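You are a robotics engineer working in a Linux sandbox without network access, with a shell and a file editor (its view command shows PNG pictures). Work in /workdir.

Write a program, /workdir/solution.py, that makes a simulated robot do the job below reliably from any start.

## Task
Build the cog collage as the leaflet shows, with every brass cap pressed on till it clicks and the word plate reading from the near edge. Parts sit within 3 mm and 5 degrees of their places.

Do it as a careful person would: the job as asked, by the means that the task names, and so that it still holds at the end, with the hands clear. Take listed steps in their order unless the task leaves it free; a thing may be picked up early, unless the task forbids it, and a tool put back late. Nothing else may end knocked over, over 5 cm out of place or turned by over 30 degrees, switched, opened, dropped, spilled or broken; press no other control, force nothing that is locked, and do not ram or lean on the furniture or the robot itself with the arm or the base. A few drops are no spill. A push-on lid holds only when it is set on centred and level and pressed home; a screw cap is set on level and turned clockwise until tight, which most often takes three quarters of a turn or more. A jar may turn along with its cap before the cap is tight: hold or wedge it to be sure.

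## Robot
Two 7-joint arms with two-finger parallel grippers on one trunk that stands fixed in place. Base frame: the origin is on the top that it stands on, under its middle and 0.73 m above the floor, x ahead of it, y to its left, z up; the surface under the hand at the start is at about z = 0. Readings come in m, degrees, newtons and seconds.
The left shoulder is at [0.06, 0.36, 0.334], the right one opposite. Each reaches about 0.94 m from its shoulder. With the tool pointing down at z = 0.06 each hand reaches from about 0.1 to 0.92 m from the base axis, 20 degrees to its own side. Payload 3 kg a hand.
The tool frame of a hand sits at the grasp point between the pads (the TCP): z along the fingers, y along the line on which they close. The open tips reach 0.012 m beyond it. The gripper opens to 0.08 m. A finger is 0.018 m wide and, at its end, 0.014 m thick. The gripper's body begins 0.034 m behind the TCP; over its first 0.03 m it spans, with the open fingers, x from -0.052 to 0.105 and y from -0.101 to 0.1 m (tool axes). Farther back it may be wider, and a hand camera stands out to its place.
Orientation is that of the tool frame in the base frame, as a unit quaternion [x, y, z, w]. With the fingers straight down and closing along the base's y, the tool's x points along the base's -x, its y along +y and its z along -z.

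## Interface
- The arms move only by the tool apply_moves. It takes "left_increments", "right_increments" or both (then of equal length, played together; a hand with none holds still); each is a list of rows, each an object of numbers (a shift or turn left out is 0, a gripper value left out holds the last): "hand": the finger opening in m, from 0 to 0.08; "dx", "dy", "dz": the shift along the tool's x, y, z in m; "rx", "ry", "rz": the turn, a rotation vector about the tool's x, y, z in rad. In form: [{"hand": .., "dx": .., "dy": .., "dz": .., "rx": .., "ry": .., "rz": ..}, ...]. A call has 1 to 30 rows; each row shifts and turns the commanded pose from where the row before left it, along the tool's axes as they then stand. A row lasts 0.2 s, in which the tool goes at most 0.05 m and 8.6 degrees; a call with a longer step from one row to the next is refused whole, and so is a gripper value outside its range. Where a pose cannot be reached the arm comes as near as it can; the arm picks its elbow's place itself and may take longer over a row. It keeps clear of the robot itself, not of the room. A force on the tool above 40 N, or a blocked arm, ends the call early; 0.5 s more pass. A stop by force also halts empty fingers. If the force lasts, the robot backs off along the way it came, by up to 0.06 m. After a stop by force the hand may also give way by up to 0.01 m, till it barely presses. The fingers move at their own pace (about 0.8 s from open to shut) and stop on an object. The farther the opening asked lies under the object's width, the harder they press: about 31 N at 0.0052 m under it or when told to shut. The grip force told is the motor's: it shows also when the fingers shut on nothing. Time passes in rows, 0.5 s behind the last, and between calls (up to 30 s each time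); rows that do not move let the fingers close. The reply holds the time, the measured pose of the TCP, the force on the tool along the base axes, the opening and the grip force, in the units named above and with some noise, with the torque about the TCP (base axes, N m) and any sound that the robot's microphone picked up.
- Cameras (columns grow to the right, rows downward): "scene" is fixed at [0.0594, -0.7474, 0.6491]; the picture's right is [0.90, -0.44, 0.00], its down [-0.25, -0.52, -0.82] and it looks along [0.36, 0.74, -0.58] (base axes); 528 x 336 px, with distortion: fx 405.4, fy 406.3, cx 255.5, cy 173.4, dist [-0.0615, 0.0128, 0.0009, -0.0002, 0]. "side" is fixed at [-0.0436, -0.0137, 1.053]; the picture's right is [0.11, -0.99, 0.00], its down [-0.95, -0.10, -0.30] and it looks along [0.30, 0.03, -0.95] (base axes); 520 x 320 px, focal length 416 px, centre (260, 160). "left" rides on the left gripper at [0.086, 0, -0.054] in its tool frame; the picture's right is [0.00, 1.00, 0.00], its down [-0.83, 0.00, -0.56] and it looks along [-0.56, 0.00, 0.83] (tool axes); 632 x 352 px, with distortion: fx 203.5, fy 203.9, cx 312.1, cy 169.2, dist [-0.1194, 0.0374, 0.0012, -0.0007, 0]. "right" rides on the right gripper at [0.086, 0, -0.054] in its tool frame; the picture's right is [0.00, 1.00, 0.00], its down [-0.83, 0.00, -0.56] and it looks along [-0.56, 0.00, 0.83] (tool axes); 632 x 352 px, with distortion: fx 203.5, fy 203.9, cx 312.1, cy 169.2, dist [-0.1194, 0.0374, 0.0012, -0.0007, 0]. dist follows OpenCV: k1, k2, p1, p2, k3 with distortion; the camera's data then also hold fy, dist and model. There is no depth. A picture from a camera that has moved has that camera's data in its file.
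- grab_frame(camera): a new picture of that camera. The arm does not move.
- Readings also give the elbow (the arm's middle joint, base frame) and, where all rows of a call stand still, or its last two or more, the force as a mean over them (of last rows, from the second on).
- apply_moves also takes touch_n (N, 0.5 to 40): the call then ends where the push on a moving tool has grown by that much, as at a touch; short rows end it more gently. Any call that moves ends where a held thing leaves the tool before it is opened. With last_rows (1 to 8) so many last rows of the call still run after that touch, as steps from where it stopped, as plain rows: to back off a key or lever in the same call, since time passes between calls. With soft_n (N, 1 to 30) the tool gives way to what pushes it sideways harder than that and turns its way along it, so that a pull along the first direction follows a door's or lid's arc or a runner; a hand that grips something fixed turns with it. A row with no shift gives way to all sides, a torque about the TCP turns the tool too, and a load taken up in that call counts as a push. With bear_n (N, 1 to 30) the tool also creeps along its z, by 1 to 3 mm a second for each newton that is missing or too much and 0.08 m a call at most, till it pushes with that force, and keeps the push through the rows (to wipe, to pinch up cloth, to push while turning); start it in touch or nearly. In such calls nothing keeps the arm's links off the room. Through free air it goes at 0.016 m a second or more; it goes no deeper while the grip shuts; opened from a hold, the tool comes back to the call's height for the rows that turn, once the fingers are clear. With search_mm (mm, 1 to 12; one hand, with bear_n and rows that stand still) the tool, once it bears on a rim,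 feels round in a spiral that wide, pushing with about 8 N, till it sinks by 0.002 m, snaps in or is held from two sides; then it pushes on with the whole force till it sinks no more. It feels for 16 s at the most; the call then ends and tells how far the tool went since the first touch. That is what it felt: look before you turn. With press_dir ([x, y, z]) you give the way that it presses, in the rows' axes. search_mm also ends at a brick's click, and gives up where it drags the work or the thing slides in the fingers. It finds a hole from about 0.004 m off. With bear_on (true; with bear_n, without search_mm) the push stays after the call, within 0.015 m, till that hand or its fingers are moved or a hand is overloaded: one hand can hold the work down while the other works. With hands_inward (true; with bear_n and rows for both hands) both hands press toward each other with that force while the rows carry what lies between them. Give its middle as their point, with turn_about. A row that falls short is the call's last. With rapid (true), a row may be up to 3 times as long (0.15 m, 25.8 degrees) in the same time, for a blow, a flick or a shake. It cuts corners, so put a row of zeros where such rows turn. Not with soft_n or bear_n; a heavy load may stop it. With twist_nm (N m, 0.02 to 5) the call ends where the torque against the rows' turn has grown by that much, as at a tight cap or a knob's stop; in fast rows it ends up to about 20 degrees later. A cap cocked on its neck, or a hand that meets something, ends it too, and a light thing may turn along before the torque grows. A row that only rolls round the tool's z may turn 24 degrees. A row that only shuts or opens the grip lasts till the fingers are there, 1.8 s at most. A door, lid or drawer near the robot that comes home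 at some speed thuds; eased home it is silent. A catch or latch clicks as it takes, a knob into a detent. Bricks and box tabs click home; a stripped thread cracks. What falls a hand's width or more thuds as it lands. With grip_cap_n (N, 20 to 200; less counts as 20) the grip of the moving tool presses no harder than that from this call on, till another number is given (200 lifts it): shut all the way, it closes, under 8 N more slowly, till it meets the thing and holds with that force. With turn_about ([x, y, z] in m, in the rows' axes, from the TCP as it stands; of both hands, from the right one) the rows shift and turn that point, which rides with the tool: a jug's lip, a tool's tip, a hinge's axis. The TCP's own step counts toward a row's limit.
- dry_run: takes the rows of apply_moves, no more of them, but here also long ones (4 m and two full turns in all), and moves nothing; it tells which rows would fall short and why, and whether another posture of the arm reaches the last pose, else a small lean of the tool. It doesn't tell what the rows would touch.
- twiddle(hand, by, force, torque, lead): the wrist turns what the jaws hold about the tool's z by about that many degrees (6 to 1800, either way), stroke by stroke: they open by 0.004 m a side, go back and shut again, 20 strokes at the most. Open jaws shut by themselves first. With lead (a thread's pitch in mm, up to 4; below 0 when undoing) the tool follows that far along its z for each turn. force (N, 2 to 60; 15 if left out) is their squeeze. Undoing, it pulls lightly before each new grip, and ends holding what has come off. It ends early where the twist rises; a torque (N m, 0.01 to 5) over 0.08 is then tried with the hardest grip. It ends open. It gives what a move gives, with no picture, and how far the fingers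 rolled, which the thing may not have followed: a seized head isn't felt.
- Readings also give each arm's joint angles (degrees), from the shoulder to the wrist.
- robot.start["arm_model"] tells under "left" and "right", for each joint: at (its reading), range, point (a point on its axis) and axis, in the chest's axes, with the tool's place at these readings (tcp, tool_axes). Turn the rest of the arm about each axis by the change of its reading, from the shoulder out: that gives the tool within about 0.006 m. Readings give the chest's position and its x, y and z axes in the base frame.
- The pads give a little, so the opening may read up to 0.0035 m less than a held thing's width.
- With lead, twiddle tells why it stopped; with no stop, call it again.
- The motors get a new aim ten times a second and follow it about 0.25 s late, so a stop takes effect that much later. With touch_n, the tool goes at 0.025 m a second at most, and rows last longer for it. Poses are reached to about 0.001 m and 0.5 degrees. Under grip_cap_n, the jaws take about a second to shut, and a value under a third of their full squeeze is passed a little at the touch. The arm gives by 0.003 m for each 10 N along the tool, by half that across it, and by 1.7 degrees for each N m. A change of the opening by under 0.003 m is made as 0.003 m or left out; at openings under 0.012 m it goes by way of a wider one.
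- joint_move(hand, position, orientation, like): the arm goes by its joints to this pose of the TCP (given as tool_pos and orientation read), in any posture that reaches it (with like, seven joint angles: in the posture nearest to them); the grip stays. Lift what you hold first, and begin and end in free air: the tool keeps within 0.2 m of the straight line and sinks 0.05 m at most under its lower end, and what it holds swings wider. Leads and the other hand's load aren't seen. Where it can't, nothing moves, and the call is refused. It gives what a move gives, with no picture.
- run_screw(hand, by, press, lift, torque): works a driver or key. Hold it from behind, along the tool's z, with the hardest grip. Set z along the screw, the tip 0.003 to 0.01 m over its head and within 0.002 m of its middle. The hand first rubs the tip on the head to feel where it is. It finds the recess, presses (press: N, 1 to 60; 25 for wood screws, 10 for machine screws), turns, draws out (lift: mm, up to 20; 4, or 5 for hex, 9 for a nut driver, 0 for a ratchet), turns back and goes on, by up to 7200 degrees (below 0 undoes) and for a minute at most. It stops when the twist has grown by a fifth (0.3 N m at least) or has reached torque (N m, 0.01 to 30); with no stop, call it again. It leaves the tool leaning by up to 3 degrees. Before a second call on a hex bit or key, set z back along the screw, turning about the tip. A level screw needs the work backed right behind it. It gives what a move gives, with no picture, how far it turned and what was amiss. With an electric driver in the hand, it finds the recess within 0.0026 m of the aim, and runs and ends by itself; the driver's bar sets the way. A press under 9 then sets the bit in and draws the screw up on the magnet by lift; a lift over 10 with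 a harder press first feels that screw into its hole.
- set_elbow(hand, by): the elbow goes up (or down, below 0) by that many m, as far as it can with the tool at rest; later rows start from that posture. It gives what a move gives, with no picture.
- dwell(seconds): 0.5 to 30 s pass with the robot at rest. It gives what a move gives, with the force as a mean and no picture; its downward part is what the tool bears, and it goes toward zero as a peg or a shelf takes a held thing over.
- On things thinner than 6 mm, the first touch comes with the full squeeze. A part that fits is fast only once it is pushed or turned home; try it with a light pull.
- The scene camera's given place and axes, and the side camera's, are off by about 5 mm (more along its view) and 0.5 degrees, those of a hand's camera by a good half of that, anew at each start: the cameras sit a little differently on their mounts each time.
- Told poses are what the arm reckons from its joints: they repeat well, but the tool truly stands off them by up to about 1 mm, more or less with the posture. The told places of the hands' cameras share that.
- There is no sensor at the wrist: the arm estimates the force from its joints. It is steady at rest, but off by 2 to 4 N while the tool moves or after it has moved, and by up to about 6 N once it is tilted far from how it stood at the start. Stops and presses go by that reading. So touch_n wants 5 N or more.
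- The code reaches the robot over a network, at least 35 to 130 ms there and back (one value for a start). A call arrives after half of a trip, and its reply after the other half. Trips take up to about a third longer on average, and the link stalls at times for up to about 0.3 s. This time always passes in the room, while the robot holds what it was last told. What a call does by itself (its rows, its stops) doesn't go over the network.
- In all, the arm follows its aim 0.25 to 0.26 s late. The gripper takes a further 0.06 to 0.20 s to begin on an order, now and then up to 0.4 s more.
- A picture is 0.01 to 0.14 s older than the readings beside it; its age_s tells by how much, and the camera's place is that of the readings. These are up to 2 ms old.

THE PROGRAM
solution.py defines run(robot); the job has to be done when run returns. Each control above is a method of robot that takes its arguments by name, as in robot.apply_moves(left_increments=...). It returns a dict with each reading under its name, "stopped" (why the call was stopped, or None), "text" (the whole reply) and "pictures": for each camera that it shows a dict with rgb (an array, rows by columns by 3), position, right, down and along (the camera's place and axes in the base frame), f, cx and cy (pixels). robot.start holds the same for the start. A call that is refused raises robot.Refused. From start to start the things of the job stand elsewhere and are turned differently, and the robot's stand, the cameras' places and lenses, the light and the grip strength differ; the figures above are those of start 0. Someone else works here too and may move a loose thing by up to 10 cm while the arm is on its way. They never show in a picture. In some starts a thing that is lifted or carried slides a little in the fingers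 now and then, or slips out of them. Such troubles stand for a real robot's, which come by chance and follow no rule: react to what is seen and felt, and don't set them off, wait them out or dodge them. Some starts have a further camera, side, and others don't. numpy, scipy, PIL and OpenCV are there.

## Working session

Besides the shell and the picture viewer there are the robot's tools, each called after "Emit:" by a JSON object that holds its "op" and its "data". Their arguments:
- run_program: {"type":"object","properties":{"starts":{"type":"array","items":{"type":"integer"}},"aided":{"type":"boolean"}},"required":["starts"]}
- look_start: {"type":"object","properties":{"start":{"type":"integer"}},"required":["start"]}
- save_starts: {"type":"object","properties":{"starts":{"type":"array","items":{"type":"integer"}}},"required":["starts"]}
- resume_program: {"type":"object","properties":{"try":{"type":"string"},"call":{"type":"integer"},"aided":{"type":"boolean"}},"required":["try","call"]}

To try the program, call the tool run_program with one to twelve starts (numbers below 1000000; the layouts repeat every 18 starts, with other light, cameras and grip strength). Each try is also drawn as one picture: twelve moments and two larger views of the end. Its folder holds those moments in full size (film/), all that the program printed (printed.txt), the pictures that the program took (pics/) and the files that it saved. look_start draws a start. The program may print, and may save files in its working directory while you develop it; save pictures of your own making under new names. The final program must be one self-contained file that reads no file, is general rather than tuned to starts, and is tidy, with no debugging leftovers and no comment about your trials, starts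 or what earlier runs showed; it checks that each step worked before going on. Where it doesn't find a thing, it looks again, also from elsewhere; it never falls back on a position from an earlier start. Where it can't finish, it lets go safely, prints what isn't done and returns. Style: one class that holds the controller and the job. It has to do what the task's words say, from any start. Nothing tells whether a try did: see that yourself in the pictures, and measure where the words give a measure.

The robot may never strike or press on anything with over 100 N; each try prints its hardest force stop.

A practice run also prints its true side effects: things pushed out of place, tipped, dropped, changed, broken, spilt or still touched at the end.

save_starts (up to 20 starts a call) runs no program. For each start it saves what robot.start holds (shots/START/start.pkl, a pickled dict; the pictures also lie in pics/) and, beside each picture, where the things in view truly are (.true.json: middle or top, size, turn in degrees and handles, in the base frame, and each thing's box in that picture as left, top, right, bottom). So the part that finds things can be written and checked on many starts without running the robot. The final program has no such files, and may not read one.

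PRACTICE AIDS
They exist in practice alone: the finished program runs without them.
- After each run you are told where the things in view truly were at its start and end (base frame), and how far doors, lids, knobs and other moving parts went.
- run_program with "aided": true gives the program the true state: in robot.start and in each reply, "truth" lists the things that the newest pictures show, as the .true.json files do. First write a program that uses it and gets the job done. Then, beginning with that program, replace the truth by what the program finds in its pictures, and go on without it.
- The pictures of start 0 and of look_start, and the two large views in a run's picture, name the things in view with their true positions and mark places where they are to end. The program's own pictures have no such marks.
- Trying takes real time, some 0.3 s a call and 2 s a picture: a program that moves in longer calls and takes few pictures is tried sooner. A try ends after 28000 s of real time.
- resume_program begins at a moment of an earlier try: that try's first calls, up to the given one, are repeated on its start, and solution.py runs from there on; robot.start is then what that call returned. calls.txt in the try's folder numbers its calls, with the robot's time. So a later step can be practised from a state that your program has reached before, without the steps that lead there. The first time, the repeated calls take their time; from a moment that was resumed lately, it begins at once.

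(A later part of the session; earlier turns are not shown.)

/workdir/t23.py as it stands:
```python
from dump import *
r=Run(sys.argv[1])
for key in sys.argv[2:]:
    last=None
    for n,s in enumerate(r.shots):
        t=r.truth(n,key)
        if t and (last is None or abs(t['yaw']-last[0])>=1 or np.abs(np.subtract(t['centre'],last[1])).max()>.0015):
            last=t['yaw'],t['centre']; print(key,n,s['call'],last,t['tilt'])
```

Emit:
{"op": "run_program", "data": {"starts": [47,42,40,38], "aided": true}}

```text
start 47: the program ran to its end; ended at 1089 s after 660 calls; force stops 3, the hardest at 40 N; side effects: plq cap is still touched; picture: runs/021_start47/film.png
truly, at the start (base frame, m): brown cog middle [0.41, -0.325, 0.018], turned -90.0 degrees; black cog middle [0.206, 0.117, 0.018], turned -116.0 degrees; blue cog middle [0.348, 0.183, 0.018], turned 36.0 degrees; teal cog middle [0.248, -0.292, 0.018], turned -66.0 degrees; short cog spacer middle [0.442, -0.134, 0.016], turned -35.0 degrees; gold cog middle [0.37, 0.066, 0.018], turned -10.0 degrees; short cog spacer middle [0.434, 0.113, 0.016], turned 4.0 degrees; red cog middle [0.32, -0.415, 0.018], turned -5.0 degrees; tall cog spacer middle [0.337, -0.278, 0.021], turned -86.0 degrees; black word plate middle [0.472, -0.059, 0.016], turned -83.0 degrees; brass post cap middle [0.259, 0.343, 0.007], turned -45.0 degrees; brass post cap middle [0.161, 0.209, 0.007], turned 105.0 degrees; brass post cap middle [0.305, 0.25, 0.018], turned -90.0 degrees; brass post cap middle [0.391, -0.436, 0.018], turned -54.0 degrees; brass post cap middle [0.36, -0.469, 0.018], turned -165.0 degrees; brass post cap middle [0.496, -0.476, 0.018], turned 142.0 degrees
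truly, at the end (base frame, m): brown cog middle [0.323, 0.086, 0.034], turned -23.0 degrees; black cog middle [0.345, -0.022, 0.037], turned -155.0 degrees; blue cog middle [0.306, -0.074, 0.039], turned 7.0 degrees; teal cog middle [0.352, 0.031, 0.046], turned 8.0 degrees; short cog spacer middle [0.369, -0.065, 0.037], turned -56.0 degrees; gold cog middle [0.369, -0.065, 0.049], turned -31.0 degrees; short cog spacer middle [0.352, 0.031, 0.034], turned 11.0 degrees; red cog middle [0.306, 0.03, 0.056], turned 97.0 degrees; tall cog spacer middle [0.306, 0.029, 0.039], turned -47.0 degrees; black word plate middle [0.472, -0.059, 0.016], turned -83.0 degrees; brass post cap middle [0.382, 0.19, 0.018], turned -74.0 degrees; brass post cap middle [0.323, 0.087, 0.049], turned 131.0 degrees; brass post cap middle [0.305, 0.25, 0.018], turned -90.0 degrees; brass post cap middle [0.369, -0.064, 0.063], turned -2.0 degrees; brass post cap middle [0.306, -0.073, 0.054], turned -82.0 degrees; brass post cap middle [0.345, -0.021, 0.052], turned -163.0 degrees
^^^^^^^^^^^^^^^^^^^^
  File "solution.py", line 1083, in grip
    self.command([{"hand": float(min(opening, 0.08))}])
    ~~~~~~~~~~~~^^^^^^^^^^^^^^^^^^^^^^^^^^^^^^^^^^^^^^^
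  File "solution.py", line 1043, in command
    self.state = self.robot.apply_moves(**{self.hand + "_increments": rows}, **options)
                 ~~~~~~~~~~~~~~~~~~~~~~^^^^^^^^^^^^^^^^^^^^^^^^^^^^^^^^^^^^^^^^^^^^^^^^
  File "solution.py", line 1489, in apply_moves
    if s.t > GUARD or s.stops > 2: raise RuntimeError('dev guard')
                                   ^^^^^^^^^^^^^^^^^^^^^^^^^^^^^^^
RuntimeError: dev guard

real 1082s cpu 131s sim 1089s calls 660 pics 148

start 42: the program ran to its end; ended at 1222 s after 782 calls; force stops 0; side effects: none; picture: runs/021_start42/film.png
truly, at the start (base frame, m): brown cog middle [0.41, -0.225, 0.018], turned -90.0 degrees; black cog middle [0.23, 0.183, 0.018], turned -148.0 degrees; blue cog middle [0.362, 0.237, 0.018], turned 7.0 degrees; teal cog middle [0.296, -0.188, 0.018], turned 14.0 degrees; short cog spacer middle [0.447, -0.146, 0.016], turned 91.0 degrees; gold cog middle [0.431, 0.187, 0.018], turned 30.0 degrees; short cog spacer middle [0.472, -0.097, 0.016], turned 115.0 degrees; red cog middle [0.32, -0.315, 0.018], turned -5.0 degrees; tall cog spacer middle [0.481, -0.229, 0.021], turned 122.0 degrees; black word plate middle [0.455, 0.06, 0.016], turned -86.0 degrees; brass post cap middle [0.227, 0.341, 0.018], turned 85.0 degrees; brass post cap middle [0.157, 0.271, 0.007], turned -124.0 degrees; brass post cap middle [0.313, 0.379, 0.018], turned -161.0 degrees; brass post cap middle [0.41, -0.32, 0.018], turned -90.0 degrees; brass post cap middle [0.377, -0.335, 0.018], turned -100.0 degrees; brass post cap middle [0.498, -0.371, 0.018], turned 60.0 degrees
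truly, at the end (base frame, m): brown cog middle [0.332, 0.062, 0.03], turned -30.0 degrees; black cog middle [0.341, -0.049, 0.03], turned -162.0 degrees; blue cog middle [0.294, -0.094, 0.03], turned -31.0 degrees; teal cog middle [0.354, 0.004, 0.04], turned -3.0 degrees; gold cog middle [0.358, -0.094, 0.04], turned -13.0 degrees; red cog middle [0.308, 0.008, 0.05], turned 90.0 degrees; tall cog spacer middle [0.308, 0.008, 0.033], turned 55.0 degrees; black word plate middle [0.253, 0.012, 0.028], turned -90.0 degrees; brass post cap middle [0.308, 0.008, 0.065], turned 47.0 degrees; brass post cap middle [0.332, 0.062, 0.045], turned -92.0 degrees; brass post cap middle [0.354, 0.004, 0.055], turned 139.0 degrees; brass post cap middle [0.294, -0.094, 0.045], turned -45.0 degrees; brass post cap middle [0.358, -0.094, 0.055], turned -70.0 degrees; brass post cap middle [0.34, -0.048, 0.045], turned 105.0 degrees; teal t-shirt middle [0.158, -0.688, 0.022], its own corners (two of the hem, then the upper outer ends) [[0.106, -0.695, 0.005], [0.125, -0.686, 0.002], [0.195, -0.745, 0.001], [0.073, -0.61, 0.001]], the middle of its top edge [0.206, -0.643, 0.002], 23% lying open
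real 1095s cpu 164s sim 1222s calls 782 pics 165

start 40: the program ran to its end; ended at 1936 s after 958 calls; force stops 1, the hardest at 40 N; side effects: none; picture: runs/021_start40/film.png
truly, at the start (base frame, m): brown cog middle [0.41, -0.225, 0.018], turned -90.0 degrees; black cog middle [0.219, 0.197, 0.018], turned -114.0 degrees; blue cog middle [0.388, 0.231, 0.018], turned 170.0 degrees; teal cog middle [0.219, -0.221, 0.018], turned 129.0 degrees; short cog spacer middle [0.463, 0.261, 0.016], turned -162.0 degrees; gold cog middle [0.439, 0.163, 0.018], turned -3.0 degrees; short cog spacer middle [0.457, -0.137, 0.016], turned -143.0 degrees; red cog middle [0.32, -0.315, 0.018], turned -5.0 degrees; tall cog spacer middle [0.488, -0.226, 0.021], turned 78.0 degrees; black word plate middle [0.455, 0.06, 0.016], turned -86.0 degrees; brass post cap middle [0.197, 0.315, 0.018], turned -11.0 degrees; brass post cap middle [0.305, 0.35, 0.018], turned -90.0 degrees; brass post cap middle [0.394, -0.301, 0.018], turned 65.0 degrees; brass post cap middle [0.378, -0.395, 0.018], turned -46.0 degrees; brass post cap middle [0.541, -0.354, 0.007], turned 93.0 degrees; collage leaflet middle [0.62, -0.027, 0.133], turned -90.0 degrees
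truly, at the end (base frame, m): brown cog middle [0.339, 0.061, 0.032], turned -28.0 degrees; black cog middle [0.354, -0.049, 0.034], turned -33.0 degrees; blue cog middle [0.311, -0.097, 0.035], turned 122.0 degrees; teal cog middle [0.224, -0.219, 0.018], turned 130.0 degrees; short cog spacer middle [0.466, 0.265, 0.016], turned -162.0 degrees; gold cog middle [0.379, 0.182, 0.018], turned -5.0 degrees; short cog spacer middle [0.357, -0.213, 0.016], turned -104.0 degrees; red cog middle [0.326, -0.312, 0.018], turned -5.0 degrees; tall cog spacer middle [0.494, -0.223, 0.021], turned 78.0 degrees; black word plate middle [0.459, 0.063, 0.016], turned -86.0 degrees; brass post cap middle [0.25, 0.426, 0.007], turned -11.0 degrees; brass post cap middle [0.2, 0.317, 0.018], turned -11.0 degrees; brass post cap middle [0.307, 0.353, 0.018], turned -90.0 degrees; brass post cap middle [0.4, -0.298, 0.018], turned 65.0 degrees; brass post cap middle [0.384, -0.392, 0.018], turned -46.0 degrees; brass post cap middle [0.541, -0.354, 0.007], turned 93.0 degrees
Not done: the short spacer is not fitted (post: teal).
Not done: the short spacer is not fitted (post: gold).
Not done: the tall spacer is not fitted (post: red).
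Not done: the gold cog is not fitted (post: gold).
Not done: the teal cog is not fitted (post: teal).
Not done: the red cog is not fitted (post: red).
Not done: the cap is not fitted (post: brown).
Not done: the cap is not fitted (post: teal).
Not done: the cap is not fitted (post: red).
Not done: the cap is not fitted (post: black).
Not done: the cap is not fitted (post: gold).
Not done: the cap is not fitted (post: blue).
Not done: the word plate is not fitted (post: left pin, right pin).
real 3419s cpu 213s sim 1936s calls 958 pics 144

start 38: the program ran to its end; ended at 1195 s after 754 calls; force stops 0; side effects: none; picture: runs/021_start38/film.png
truly, at the start (base frame, m): brown cog middle [0.407, -0.296, 0.018], turned 170.0 degrees; black cog middle [0.166, 0.105, 0.013], turned 27.0 degrees; blue cog middle [0.33, 0.172, 0.018], turned 164.0 degrees; teal cog middle [0.242, -0.339, 0.018], turned -72.0 degrees; short cog spacer middle [0.494, 0.03, 0.016], turned 172.0 degrees; gold cog middle [0.375, 0.069, 0.018], turned -54.0 degrees; short cog spacer middle [0.418, -0.221, 0.016], turned -173.0 degrees; red cog middle [0.309, -0.445, 0.018], turned 114.0 degrees; tall cog spacer middle [0.48, -0.382, 0.021], turned -92.0 degrees; black word plate middle [0.455, -0.04, 0.016], turned -86.0 degrees; brass post cap middle [0.156, 0.279, 0.007], turned -37.0 degrees; brass post cap middle [0.176, 0.196, 0.007], turned 150.0 degrees; brass post cap middle [0.305, 0.25, 0.018], turned -90.0 degrees; brass post cap middle [0.44, -0.402, 0.018], turned 34.0 degrees; brass post cap middle [0.43, -0.494, 0.018], turned 88.0 degrees; brass post cap middle [0.485, -0.454, 0.018], turned 151.0 degrees
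truly, at the end (base frame, m): brown cog middle [0.332, -0.037, 0.03], turned -150.0 degrees; black cog middle [0.34, -0.148, 0.03], turned -18.0 degrees; blue cog middle [0.294, -0.194, 0.03], turned 119.0 degrees; teal cog middle [0.354, -0.096, 0.04], turned -91.0 degrees; short cog spacer middle [0.354, -0.096, 0.028], turned 99.0 degrees; gold cog middle [0.358, -0.194, 0.04], turned -65.0 degrees; short cog spacer middle [0.358, -0.194, 0.028], turned 126.0 degrees; red cog middle [0.308, -0.092, 0.05], turned -90.0 degrees; tall cog spacer middle [0.308, -0.092, 0.033], turned -63.0 degrees; black word plate middle [0.253, -0.088, 0.028], turned -90.0 degrees; brass post cap middle [0.308, -0.092, 0.065], turned -24.0 degrees; brass post cap middle [0.332, -0.038, 0.045], turned 173.0 degrees; brass post cap middle [0.354, -0.096, 0.055], turned -106.0 degrees; brass post cap middle [0.34, -0.148, 0.045], turned 79.0 degrees; brass post cap middle [0.358, -0.194, 0.055], turned 134.0 degrees; brass post cap middle [0.294, -0.194, 0.045], turned 135.0 degrees
real 1075s cpu 156s sim 1195s calls 754 pics 163
```

```bash
cd /workdir; for s in 47 40; do python rep2.py 021_start$s | cut -c1-170 | head -24; grep -n "STOP" runs/021_start$s/log.txt | cut -c1-200; done; python t23.py 021_start47 brown;  python t23.py 021_start40 brown
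```

```text
83 blue: FIT spot0.79(e-1,-1,-4 t0)
136 black: FIT spot0.82(e0,1,-0 t0) TURN15.42 id0.83/T0(e-0,-0,-0 t0) spot0.83(e-0,-0,-0 t0)
217 brown: FIT spot0.84(e0,0,-0 t0)
271 short: FIT spot0.4(e-0,-1,-0 t0)
328 tall: FIT spot0.44(e1,0,-1 t0)
382 short: FIT spot0.27(e-2,0,3 t0)
437 gold: FIT spot0.71(e-0,1,-0 t0)
493 teal: shif SLIP
531 teal: spot0.97(e0,1,-0 t0) FIT id0.84/T5(e1,-1,-0 t0) spot0.84(e1,-1,-0 t0)
584 red: FIT spot0.88(e1,1,-0 t0)
639 cap: FIT
681 cap: FIT
726 cap: FIT
770 cap: shif
810 cap: FIT
845 cap: shif
885 cap: SLIP fit_on-F
916 cap: spot0.32(e-1,-1,1 t0) shif FORCE
953 cap: FORCE fit_on-F FORCE
20
526:    #350 r 7  T(391.1 -313.3 67.3|0 38 -0) o0.0 F [-0.5, 0.1, 0.8] q3,4 [29.0, 141.0] t 570.3 STOP stopped in row 7 (right hand): the held thing left the tool; the commanded pose is now the measur
909:    #610 l 13  T(384.8 139.2 59.5|-23 0 -0) o0.0 F [-1.4, 0.2, -1.3] q3,4 [7.1, 156.1] t 992.6 STOP stopped in row 5 (left hand): the held thing left the tool; the commanded pose is now the measur
945:    #629 l 1  T(331.9 92.2 53.9|-120 -32 -0) o14.4 F [-1.6, -0.7, -1.4] q3,4 [59.4, 158.7] t 1029.5 STOP stopped in row 1 (left hand): the force on the tool passed its limit at 40 N (the readings 
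986:    #658 l 7  T(321.5 -32.3 89.8|-15 1 1) o15.1 F [-1.5, 4.5, -3.4] q3,4 [-18.2, 142.7] t 1085.3 STOP stopped in row 7 (left hand): the force on the tool passed its limit at 40 N (the readings are
990:    #660 l 1  T(322.3 87.2 55.7|-15 1 2) o14.0 F [-1.0, 2.0, 0.3] q3,4 [-13.5, 157.9] t 1088.7 STOP stopped in row 1 (left hand): the force on the tool passed its limit at 40 N (the readings are f

81 blue: FIT spot0.8(e0,-2,-3 t0)
136 black: shif
177 black: take-F
199 black: take-F
222 black: take-F
247 black: FIT spot0.82(e1,-0,-1 t1) TURN-10.4 id0.82/T3(e2,-1,-1 t1) spot0.82(e2,-1,-1 t1)
328 brown: FIT spot0.82(e0,0,1 t1)
385 short: fit_on-F
431 short: fit_on-F
472 short: fit_on-F
512 short: fit_on-F
553 short: fit_on-F
592 short: fit_on-F
634 short: fit_on-F
674 short: FORCE fit_on-F
714 short: fit_on-F
755 short: fit_on-F
797 short: fit_on-F
838 short: fit_on-F
878 short: fit_on-F
919 short: fit_on-F SLIP
956 short: spot0.74(e43,117,2 t0) shif-N push-N
980 short: inspect-F LOOK
704:    #482 r 5 {'bear_n': 8, 'search_mm': 7} T(358.4 -93.6 72.7|60 0 0) o14.3 F [-2.3, 0.8, -0.7] q3,4 [29.0, 154.8] t 857.2 STOP stopped in row 3 (right hand): the force on the tool passed its limi
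951:    #655 r 7  T(356.3 -213.9 61.8|60 0 0) o0.0 F [-1.4, 1.4, -2.1] q3,4 [25.6, 166.3] t 1238.6 STOP stopped in row 7 (right hand): the held thing left the tool; the commanded pose is now the measu
brown 0 4 (-90.0, [0.41, -0.325, 0.018]) 0
brown 44 171 (-28.0, [0.331, -0.038, 0.03]) 0
brown 143 640 (-17.0, [0.328, 0.085, 0.036]) 0
brown 0 4 (-90.0, [0.41, -0.225, 0.018]) 0
brown 55 249 (-31.0, [0.332, 0.06, 0.032]) 1
brown 64 292 (-29.0, [0.334, 0.06, 0.032]) 1
brown 91 550 (-28.0, [0.338, 0.062, 0.032]) 1
brown 120 728 (-29.0, [0.338, 0.061, 0.032]) 1
brown 123 757 (-28.0, [0.339, 0.059, 0.032]) 1
brown 141 931 (-28.0, [0.339, 0.061, 0.032]) 1
```

```bash
cd /workdir; sed -n 905,992p runs/021_start47/log.txt | grep -v "photo v\|> identify\|> spot_f\|> find_on" | cut -c1-250; sed -n 136,246p runs/021_start40/log.txt | grep -v "photo v\|> identify" | tail -78 | cut -c1-190
```

```text
    #608 l 1  T(377.4 215.7 24.9|-15 -0 -0) o14.4 F [0.3, 0.5, -0.4] q3,4 [0.5, 162.1] t 989.9  
    #609 l 2  T(377.7 215.4 47.0|-15 0 0) o14.4 F [-0.2, 1.3, -1.0] q3,4 [3.3, 163.2] t 990.9  
  < take True  6.5s
  > fit_on seat:red T(307.9 -91.5 71.5|-45 0 0)
    #610 l 13  T(384.8 139.2 59.5|-23 0 -0) o0.0 F [-1.4, 0.2, -1.3] q3,4 [7.1, 156.1] t 992.6 STOP stopped in row 5 (left hand): the held thing left the tool; the commanded pose is now the measured one 
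  < fit_on False  1.7s
  > put_down
    #611 l 1  T(384.7 139.2 59.4|-23 0 -0) o14.0 F [-1.2, 0.7, -0.7] q3,4 [7.1, 156.1] t 994.7  
    #612 l 1  T(384.1 138.9 81.1|-23 0 -0) o14.0 F [-0.5, 1.3, -1.5] q3,4 [9.3, 157.0] t 995.5  
  < put_down None  2.7s
< handle True  23.0s
> handle capP(385.2 139.1 52.4|yaw-8 tilt1) s2.0
  > inspect capP(385.2 139.1 52.4|yaw-8 tilt1) s2.0
      #613 l 9  T(388.6 -39.4 110.9|-0 30 0) o14.0 F [-1.0, 0.8, -1.4] q3,4 [16.9, 117.3] t 998.2  
      #614 l 1  T(388.7 -39.5 110.9|-0 30 0) o79.9 F [-1.1, 0.8, -1.5] q3,4 [16.9, 117.4] t 999.6  
      #616 l 7  T(338.3 -109.0 137.1|-0 2 0) o79.9 F [-0.2, 0.7, -0.4] q3,4 [13.7, 127.6] t 1001.9  
      #618 l 7  T(387.5 -180.5 116.1|0 30 -0) o79.9 F [-1.2, 0.6, -1.4] q3,4 [19.5, 91.2] t 1004.2  
      #619 l 1  T(388.2 -179.2 110.0|0 30 -0) o79.9 F [-1.9, -0.8, -0.5] q3,4 [19.3, 91.5] t 1005.0  
        < identify capP(330.8 -38.6 45.7|yaw-112 tilt62) s0.32 l0.15 e[0.43 0.33 0.36] TRUE brass err[-1.2 -0.6  0.7] tilt0 dyaw-0 2.2s
      < spot_fallen capP(330.8 -38.6 45.7|yaw-112 tilt62) s0.32 l0.15 e[0.43 0.33 0.36] TRUE brass err[-1.2 -0.6  0.7] tilt0 dyaw-0 2.6s
    < find_on_board capP(330.8 -38.6 45.7|yaw-112 tilt62) s0.32 l0.15 e[0.43 0.33 0.36]  9.8s
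  < inspect True  9.8s
  > plan_shifting capP(330.8 -38.6 45.7|yaw-112 tilt62) s2.0 
  < plan_shifting [T(328.1 -40.7 53.2|-142 30 0) T(331.5 91.3 27.0|-120 -32 0)]  7.3s
  > take capP(330.8 -38.6 45.7|yaw-112 tilt62) s2.0 T(328.1 -40.7 53.2|-142 30 0)
    #622 l 21  T(328.4 -40.8 98.2|-142 30 0) o79.9 F [-0.8, 1.7, 0.9] q3,4 [26.4, 132.7] t 1017.9  
    #623 l 1  T(328.6 -40.8 98.2|-142 30 0) o22.0 F [-0.8, 1.7, 0.8] q3,4 [26.4, 132.7] t 1019.1  
    #624 l 1 {'touch_n': 8} T(328.7 -41.0 74.6|-142 30 -0) o22.0 F [0.2, 0.0, 1.3] q3,4 [24.9, 131.8] t 1020.7  
    #625 l 8 {'touch_n': 6} T(327.9 -40.7 53.0|-142 30 -0) o22.0 F [-0.1, 0.8, 0.7] q3,4 [23.6, 130.7] t 1022.9  
    #626 l 1  T(328.1 -40.8 53.2|-142 30 0) o14.0 F [0.2, 0.6, 0.2] q3,4 [23.7, 130.6] t 1024.0  
    #627 l 2  T(328.6 -40.4 75.3|-142 30 0) o14.2 F [-1.0, 1.4, -3.0] q3,4 [25.1, 131.7] t 1025.0  
  < take True  11.0s
  > put_down T(331.5 91.3 27.0|-120 -32 0)
    #628 l 14  T(331.9 90.5 60.3|-120 -32 -0) o14.0 F [-0.3, 0.1, -1.1] q3,4 [61.4, 159.0] t 1028.5  
    #629 l 1  T(331.9 92.2 53.9|-120 -32 -0) o14.4 F [-1.6, -0.7, -1.4] q3,4 [59.4, 158.7] t 1029.5 STOP stopped in row 1 (left hand): the force on the tool passed its limit at 40 N (the readings are from after the stop); the commanded 
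    #630 l 1  T(332.1 92.2 53.2|-120 -32 -0) o20.3 F [-2.1, 0.5, -0.1] q3,4 [59.3, 158.7] t 1031.0  
    #631 l 1  T(331.8 92.4 74.4|-120 -32 -0) o20.3 F [-1.0, -0.8, -0.8] q3,4 [66.0, 159.9] t 1031.8  
  < put_down None  22.3s
< handle True  51.7s
#632 l 24  T(400.6 620.4 317.7|35 -0 -0) o20.3 F [-0.8, 0.2, -0.4] q3,4 [120.0, 139.2] t 1037.4  
#633 l 1  T(400.9 619.6 319.4|35 0 0) o20.3 F [-0.7, 0.0, 0.5] q3,4 [120.1, 138.9] t 1038.3  
#634 JOINT [-0.2, -24.2, -35.0, 141.0, -15.7, 60.3, 10.3] 
> handle capP(329.5 87.9 47.3|yaw-104 tilt0) s1.0
  > inspect capP(329.5 87.9 47.3|yaw-104 tilt0) s1.0
    #636 l 26  T(331.3 87.4 115.6|-45 -4 -0) o20.3 F [0.2, 1.2, -0.1] q3,4 [-1.0, 161.7] t 1050.9  
    #637 l 1  T(331.8 85.6 118.3|-45 -4 0) o20.3 F [-0.1, 0.4, -0.7] q3,4 [-1.0, 161.3] t 1051.7  
    #638 l 1  T(331.7 85.6 110.2|-45 -4 0) o20.3 F [-0.6, 0.9, 0.1] q3,4 [-0.9, 161.2] t 1052.5  
    #639 l 1  T(331.7 85.7 110.2|-45 -4 0) o79.7 F [-0.5, 0.7, 0.2] q3,4 [-0.9, 161.2] t 1054.0  
    #642 l 18  T(326.5 87.0 109.1|-165 -4 0) o79.7 F [-0.2, 1.2, 0.1] q3,4 [3.9, 158.3] t 1058.6  
    < identify capP(328.6 84.6 47.2|yaw-16 tilt11) s0.46 l0.03 e[0.5  0.52] TRUE brass err[-0.4 -0.4 -3.8] tilt0 dyaw-0 1.5s
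    #645 l 8  T(284.4 33.6 98.3|150 -4 0) o79.7 F [0.0, 0.7, -0.2] q3,4 [10.2, 154.5] t 1062.7  
    < identify capP(328.1 85.4 48.8|yaw84 tilt3) s0.5 l0.09 e[0.52 0.43 0.69] TRUE brass err[-0.9  0.4 -2.2] tilt0 dyaw0 1.8s
    #648 l 29  T(323.7 18.3 98.3|-14 -4 -0) o79.7 F [-0.4, 1.1, -1.3] q3,4 [-23.0, 152.3] t 1071.3  
    < identify capP(328.3 85.1 49.1|yaw-37 tilt3) s0.51 l0.1 e[0.51 0.44 0.69 0.58] TRUE brass err[-0.7  0.1 -1.9] tilt0 dyaw-0 1.6s
  < inspect True  22.8s
  > plan_fitting capP(328.3 85.1 49.1|yaw-37 tilt3) s1.0 seat:red 
  < plan_fitting [T(328.3 85.1 56.2|-10 0 0) T(308.0 -91.3 71.1|-18 1 3)]  1.6s
  > take capP(328.3 85.1 49.1|yaw-37 tilt3) s1.0 T(328.3 85.1 56.2|-10 0 0)
    #651 l 5  T(328.5 85.6 101.7|-10 -0 0) o79.7 F [-0.5, 0.5, -0.4] q3,4 [-25.7, 159.2] t 1076.0  
    sees cap 0.51 TRUE brass err[-0.7  0.1 -1.9] tilt0 dyaw-0
    #653 l 1  T(328.4 85.5 101.5|-10 -0 -0) o22.7 F [-0.3, 0.7, -0.5] q3,4 [-25.7, 159.1] t 1077.5  
    #654 l 1 {'touch_n': 8} T(328.6 85.5 78.1|-10 -0 -0) o22.7 F [-0.3, 0.3, 0.0] q3,4 [-22.1, 158.4] t 1079.1  
    #655 l 8 {'touch_n': 6} T(328.4 85.5 56.3|-10 0 -0) o22.7 F [-0.9, 0.7, 0.2] q3,4 [-16.6, 157.0] t 1081.3  
    #656 l 1  T(328.3 85.5 56.4|-10 0 -0) o14.2 F [-1.2, 0.4, 0.6] q3,4 [-16.7, 157.0] t 1082.3  
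    #657 l 2  T(327.6 85.2 77.5|-10 0 -0) o14.6 F [0.3, 1.5, -4.5] q3,4 [-22.0, 158.3] t 1083.2  
  < take True  9.8s
  > fit_on seat:red T(308.0 -91.3 71.1|-18 1 3)
    #658 l 7  T(321.5 -32.3 89.8|-15 1 1) o15.1 F [-1.5, 4.5, -3.4] q3,4 [-18.2, 142.7] t 1085.3 STOP stopped in row 7 (left hand): the force on the tool passed its limit at 40 N (the readings are from after the stop); the commanded 
  < fit_on False  9.2s
  > put_down
    #659 l 6  T(320.9 87.2 60.2|-15 1 1) o14.2 F [-0.5, -0.7, -0.6] q3,4 [-15.1, 158.3] t 1087.8  
    #660 l 1  T(322.3 87.2 55.7|-15 1 2) o14.0 F [-1.0, 2.0, 0.3] q3,4 [-13.5, 157.9] t 1088.7 STOP stopped in row 1 (left hand): the force on the tool passed its limit at 40 N (the readings are from after the stop); the commanded 
Traceback (most recent call last):
  File "solution.py", line 1558, in run
  > plan_shifting black cogP(219.4 197.2 17.9|yaw103 tilt0) s0.87 
< handle True  34.3s
> handle black cogP(343.7 192.1 30.9|yaw120 tilt0) s1.0
  > inspect black cogP(343.7 192.1 30.9|yaw120 tilt0) s1.0
    #115 l 5  T(359.9 183.3 90.8|-30 10 -0) o24.1 F [0.3, -0.1, -0.7] q3,4 [0.4, 158.8] t 188.9  
    #116 l 1  T(359.7 183.4 90.6|-30 10 -0) o79.8 F [-0.3, 0.2, -0.2] q3,4 [0.3, 158.8] t 190.2  
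    #119 l 19  T(351.2 195.9 92.5|-150 -15 0) o79.8 F [1.6, 1.3, -0.1] q3,4 [11.9, 161.3] t 194.9  
    < identify black cogP(341.3 190.2 17.9|yaw-90 tilt0) s0.57 l0.57 e[0.45 0.68] TRUE black err[-0.7 -2.8 -8.1] tilt15 dyaw12 0.4s
  < inspect True  6.9s
  > plan_fitting black cogP(341.3 190.2 17.9|yaw-90 tilt0) s1.0 seat:black 
  < plan_fitting [T(341.3 190.2 29.9|-165 -0 -0) T(340.4 -48.1 42.5|-165 0 0)]  1.3s
  > take black cogP(341.3 190.2 17.9|yaw-90 tilt0) s1.0 T(341.3 190.2 29.9|-165 -0 -0)
    #122 l 6  T(341.0 190.2 75.2|-164 -0 0) o79.8 F [1.3, 0.3, 1.5] q3,4 [13.2, 168.1] t 198.2  
    sees black cog 0.57 TRUE black err[-0.7 -2.8 -8.1] tilt15 dyaw12
    #124 l 1  T(340.9 190.4 74.9|-164 -0 0) o28.0 F [1.2, 0.3, 1.5] q3,4 [13.2, 168.1] t 199.7  
    #125 l 1 {'touch_n': 8} T(341.4 189.8 52.0|-164 -0 0) o28.0 F [-0.9, -1.0, 1.2] q3,4 [7.5, 166.8] t 201.2  
    #126 l 8 {'touch_n': 6} T(341.6 189.9 39.5|-165 -0 -0) o28.0 F [0.3, -1.5, 2.0] q3,4 [3.6, 165.9] t 203.1 touch 
    #127 l 1  T(341.3 190.2 61.3|-165 -0 0) o28.0 F [0.6, -0.3, 1.6] q3,4 [11.7, 167.4] t 203.9  
  < take False  10.0s
< handle True  19.0s
> handle black cogP(341.3 190.2 17.9|yaw-90 tilt0) s1.0
  > inspect black cogP(341.3 190.2 17.9|yaw-90 tilt0) s1.0
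    #129 l 6  T(349.2 194.9 79.4|-150 -15 -0) o28.0 F [2.2, 2.5, 0.5] q3,4 [20.7, 161.3] t 205.9  
    #130 l 1  T(349.2 194.8 79.4|-150 -15 -0) o79.8 F [2.1, 2.5, 0.4] q3,4 [20.7, 161.3] t 207.2  
    #133 l 19  T(356.3 180.8 77.7|-30 10 -0) o79.8 F [2.0, -0.1, -1.8] q3,4 [-1.1, 159.1] t 211.9  
    < identify black cogP(341.2 190.5 17.9|yaw145 tilt0) s0.55 l0.55 e[0.66 0.45] TRUE black err[-0.8 -2.5 -8.1] tilt14 dyaw31 0.3s
  < inspect True  7.0s
  > plan_fitting black cogP(341.2 190.5 17.9|yaw145 tilt0) s1.0 seat:black 
  < plan_fitting [T(341.2 190.5 29.9|-35 0 0) T(340.4 -48.1 42.5|-54 0 0)]  0.5s
  > take black cogP(341.2 190.5 17.9|yaw145 tilt0) s1.0 T(341.2 190.5 29.9|-35 0 0)
    #136 l 4  T(340.7 190.8 77.3|-35 0 0) o79.8 F [1.2, -1.1, 1.1] q3,4 [-0.7, 168.3] t 214.2  
    #137 l 1  T(341.0 190.8 74.4|-35 0 0) o79.8 F [1.1, -0.8, 0.9] q3,4 [-0.7, 168.1] t 215.0  
    sees black cog 0.32 TRUE black err[-0.8 -2.5 -8.1] tilt14 dyaw31
    #139 l 1  T(340.9 190.9 74.4|-35 0 0) o28.0 F [1.2, -0.8, 0.9] q3,4 [-0.7, 168.1] t 216.5  
    #140 l 1 {'touch_n': 8} T(340.9 190.6 51.9|-35 0 0) o28.0 F [2.6, -0.9, 1.9] q3,4 [-0.3, 167.1] t 218.1  
    #141 l 8 {'touch_n': 6} T(341.7 190.2 38.9|-35 0 0) o28.0 F [1.3, -1.5, 1.7] q3,4 [-0.2, 166.2] t 220.0 touch 
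    #142 l 1  T(340.8 190.6 61.0|-35 0 0) o28.0 F [2.3, -0.9, -1.7] q3,4 [-0.5, 167.6] t 220.8  
  < take False  8.3s
< handle True  16.0s
> handle black cogP(341.2 190.5 17.9|yaw145 tilt0) s1.0
  > inspect black cogP(341.2 190.5 17.9|yaw145 tilt0) s1.0
    #144 l 4  T(356.6 181.6 77.3|-30 10 -0) o28.0 F [-0.9, 0.3, -0.5] q3,4 [-1.0, 158.9] t 222.3  
    #145 l 1  T(356.6 181.6 77.3|-30 10 -0) o80.1 F [-0.8, 0.3, -0.5] q3,4 [-0.9, 158.9] t 223.6  
    #148 l 19  T(349.0 195.5 79.6|-150 -15 -0) o80.1 F [2.0, 1.9, 0.1] q3,4 [25.2, 161.5] t 228.3  
    < identify black cogP(341.6 191.6 17.9|yaw-158 tilt0) s0.54 l0.54 e[0.42 0.66] TRUE black err[-0.4 -1.4 -8.1] tilt14 dyaw16 0.6s
  < inspect True  6.0s
  > plan_fitting black cogP(341.6 191.6 17.9|yaw-158 tilt0) s1.0 seat:black 
  < plan_fitting [T(341.6 191.6 29.9|-143 -0 0) T(340.4 -48.1 42.5|-147 0 0)]  1.1s
  > take black cogP(341.6 191.6 17.9|yaw-158 tilt0) s1.0 T(341.6 191.6 29.9|-143 -0 0)
    #151 l 6  T(341.5 192.0 74.8|-143 0 0) o80.1 F [2.3, 0.3, -0.2] q3,4 [20.6, 168.1] t 232.0  
    sees black cog 0.64 TRUE black err[-0.4 -1.4 -8.1] tilt14 dyaw16
    #153 l 1  T(341.5 191.5 74.8|-143 0 0) o27.4 F [1.7, -0.1, -0.7] q3,4 [20.6, 168.0] t 233.4  
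    #154 l 1 {'touch_n': 8} T(342.0 190.8 51.7|-143 0 0) o27.4 F [-0.4, 0.6, 0.4] q3,4 [11.7, 166.3] t 234.9  
    #155 l 1  T(342.0 190.8 51.7|-143 -0 0) o27.4 F [-0.4, 0.2, 0.6] q3,4 [11.8, 166.3] t 235.7  
    #156 l 1  T(341.0 192.4 51.6|-143 0 -0) o27.4 F [-0.8, 0.5, 0.6] q3,4 [11.6, 166.8] t 236.5  
    #157 l 1  T(342.2 192.0 51.9|-143 0 -0) o27.4 F [-1.3, 0.9, 0.1] q3,4 [11.7, 166.6] t 237.3  
    #158 l 8 {'touch_n': 6} T(341.1 191.6 42.0|-143 0 -0) o27.2 F [1.4, -1.2, 1.9] q3,4 [6.5, 165.9] t 239.0 touch 
    #159 l 1  T(341.2 191.4 63.8|-143 0 -0) o27.4 F [0.8, 0.8, -0.5] q3,4 [19.2, 167.6] t 239.8  
  < take False  9.7s
< handle True  17.8s
```

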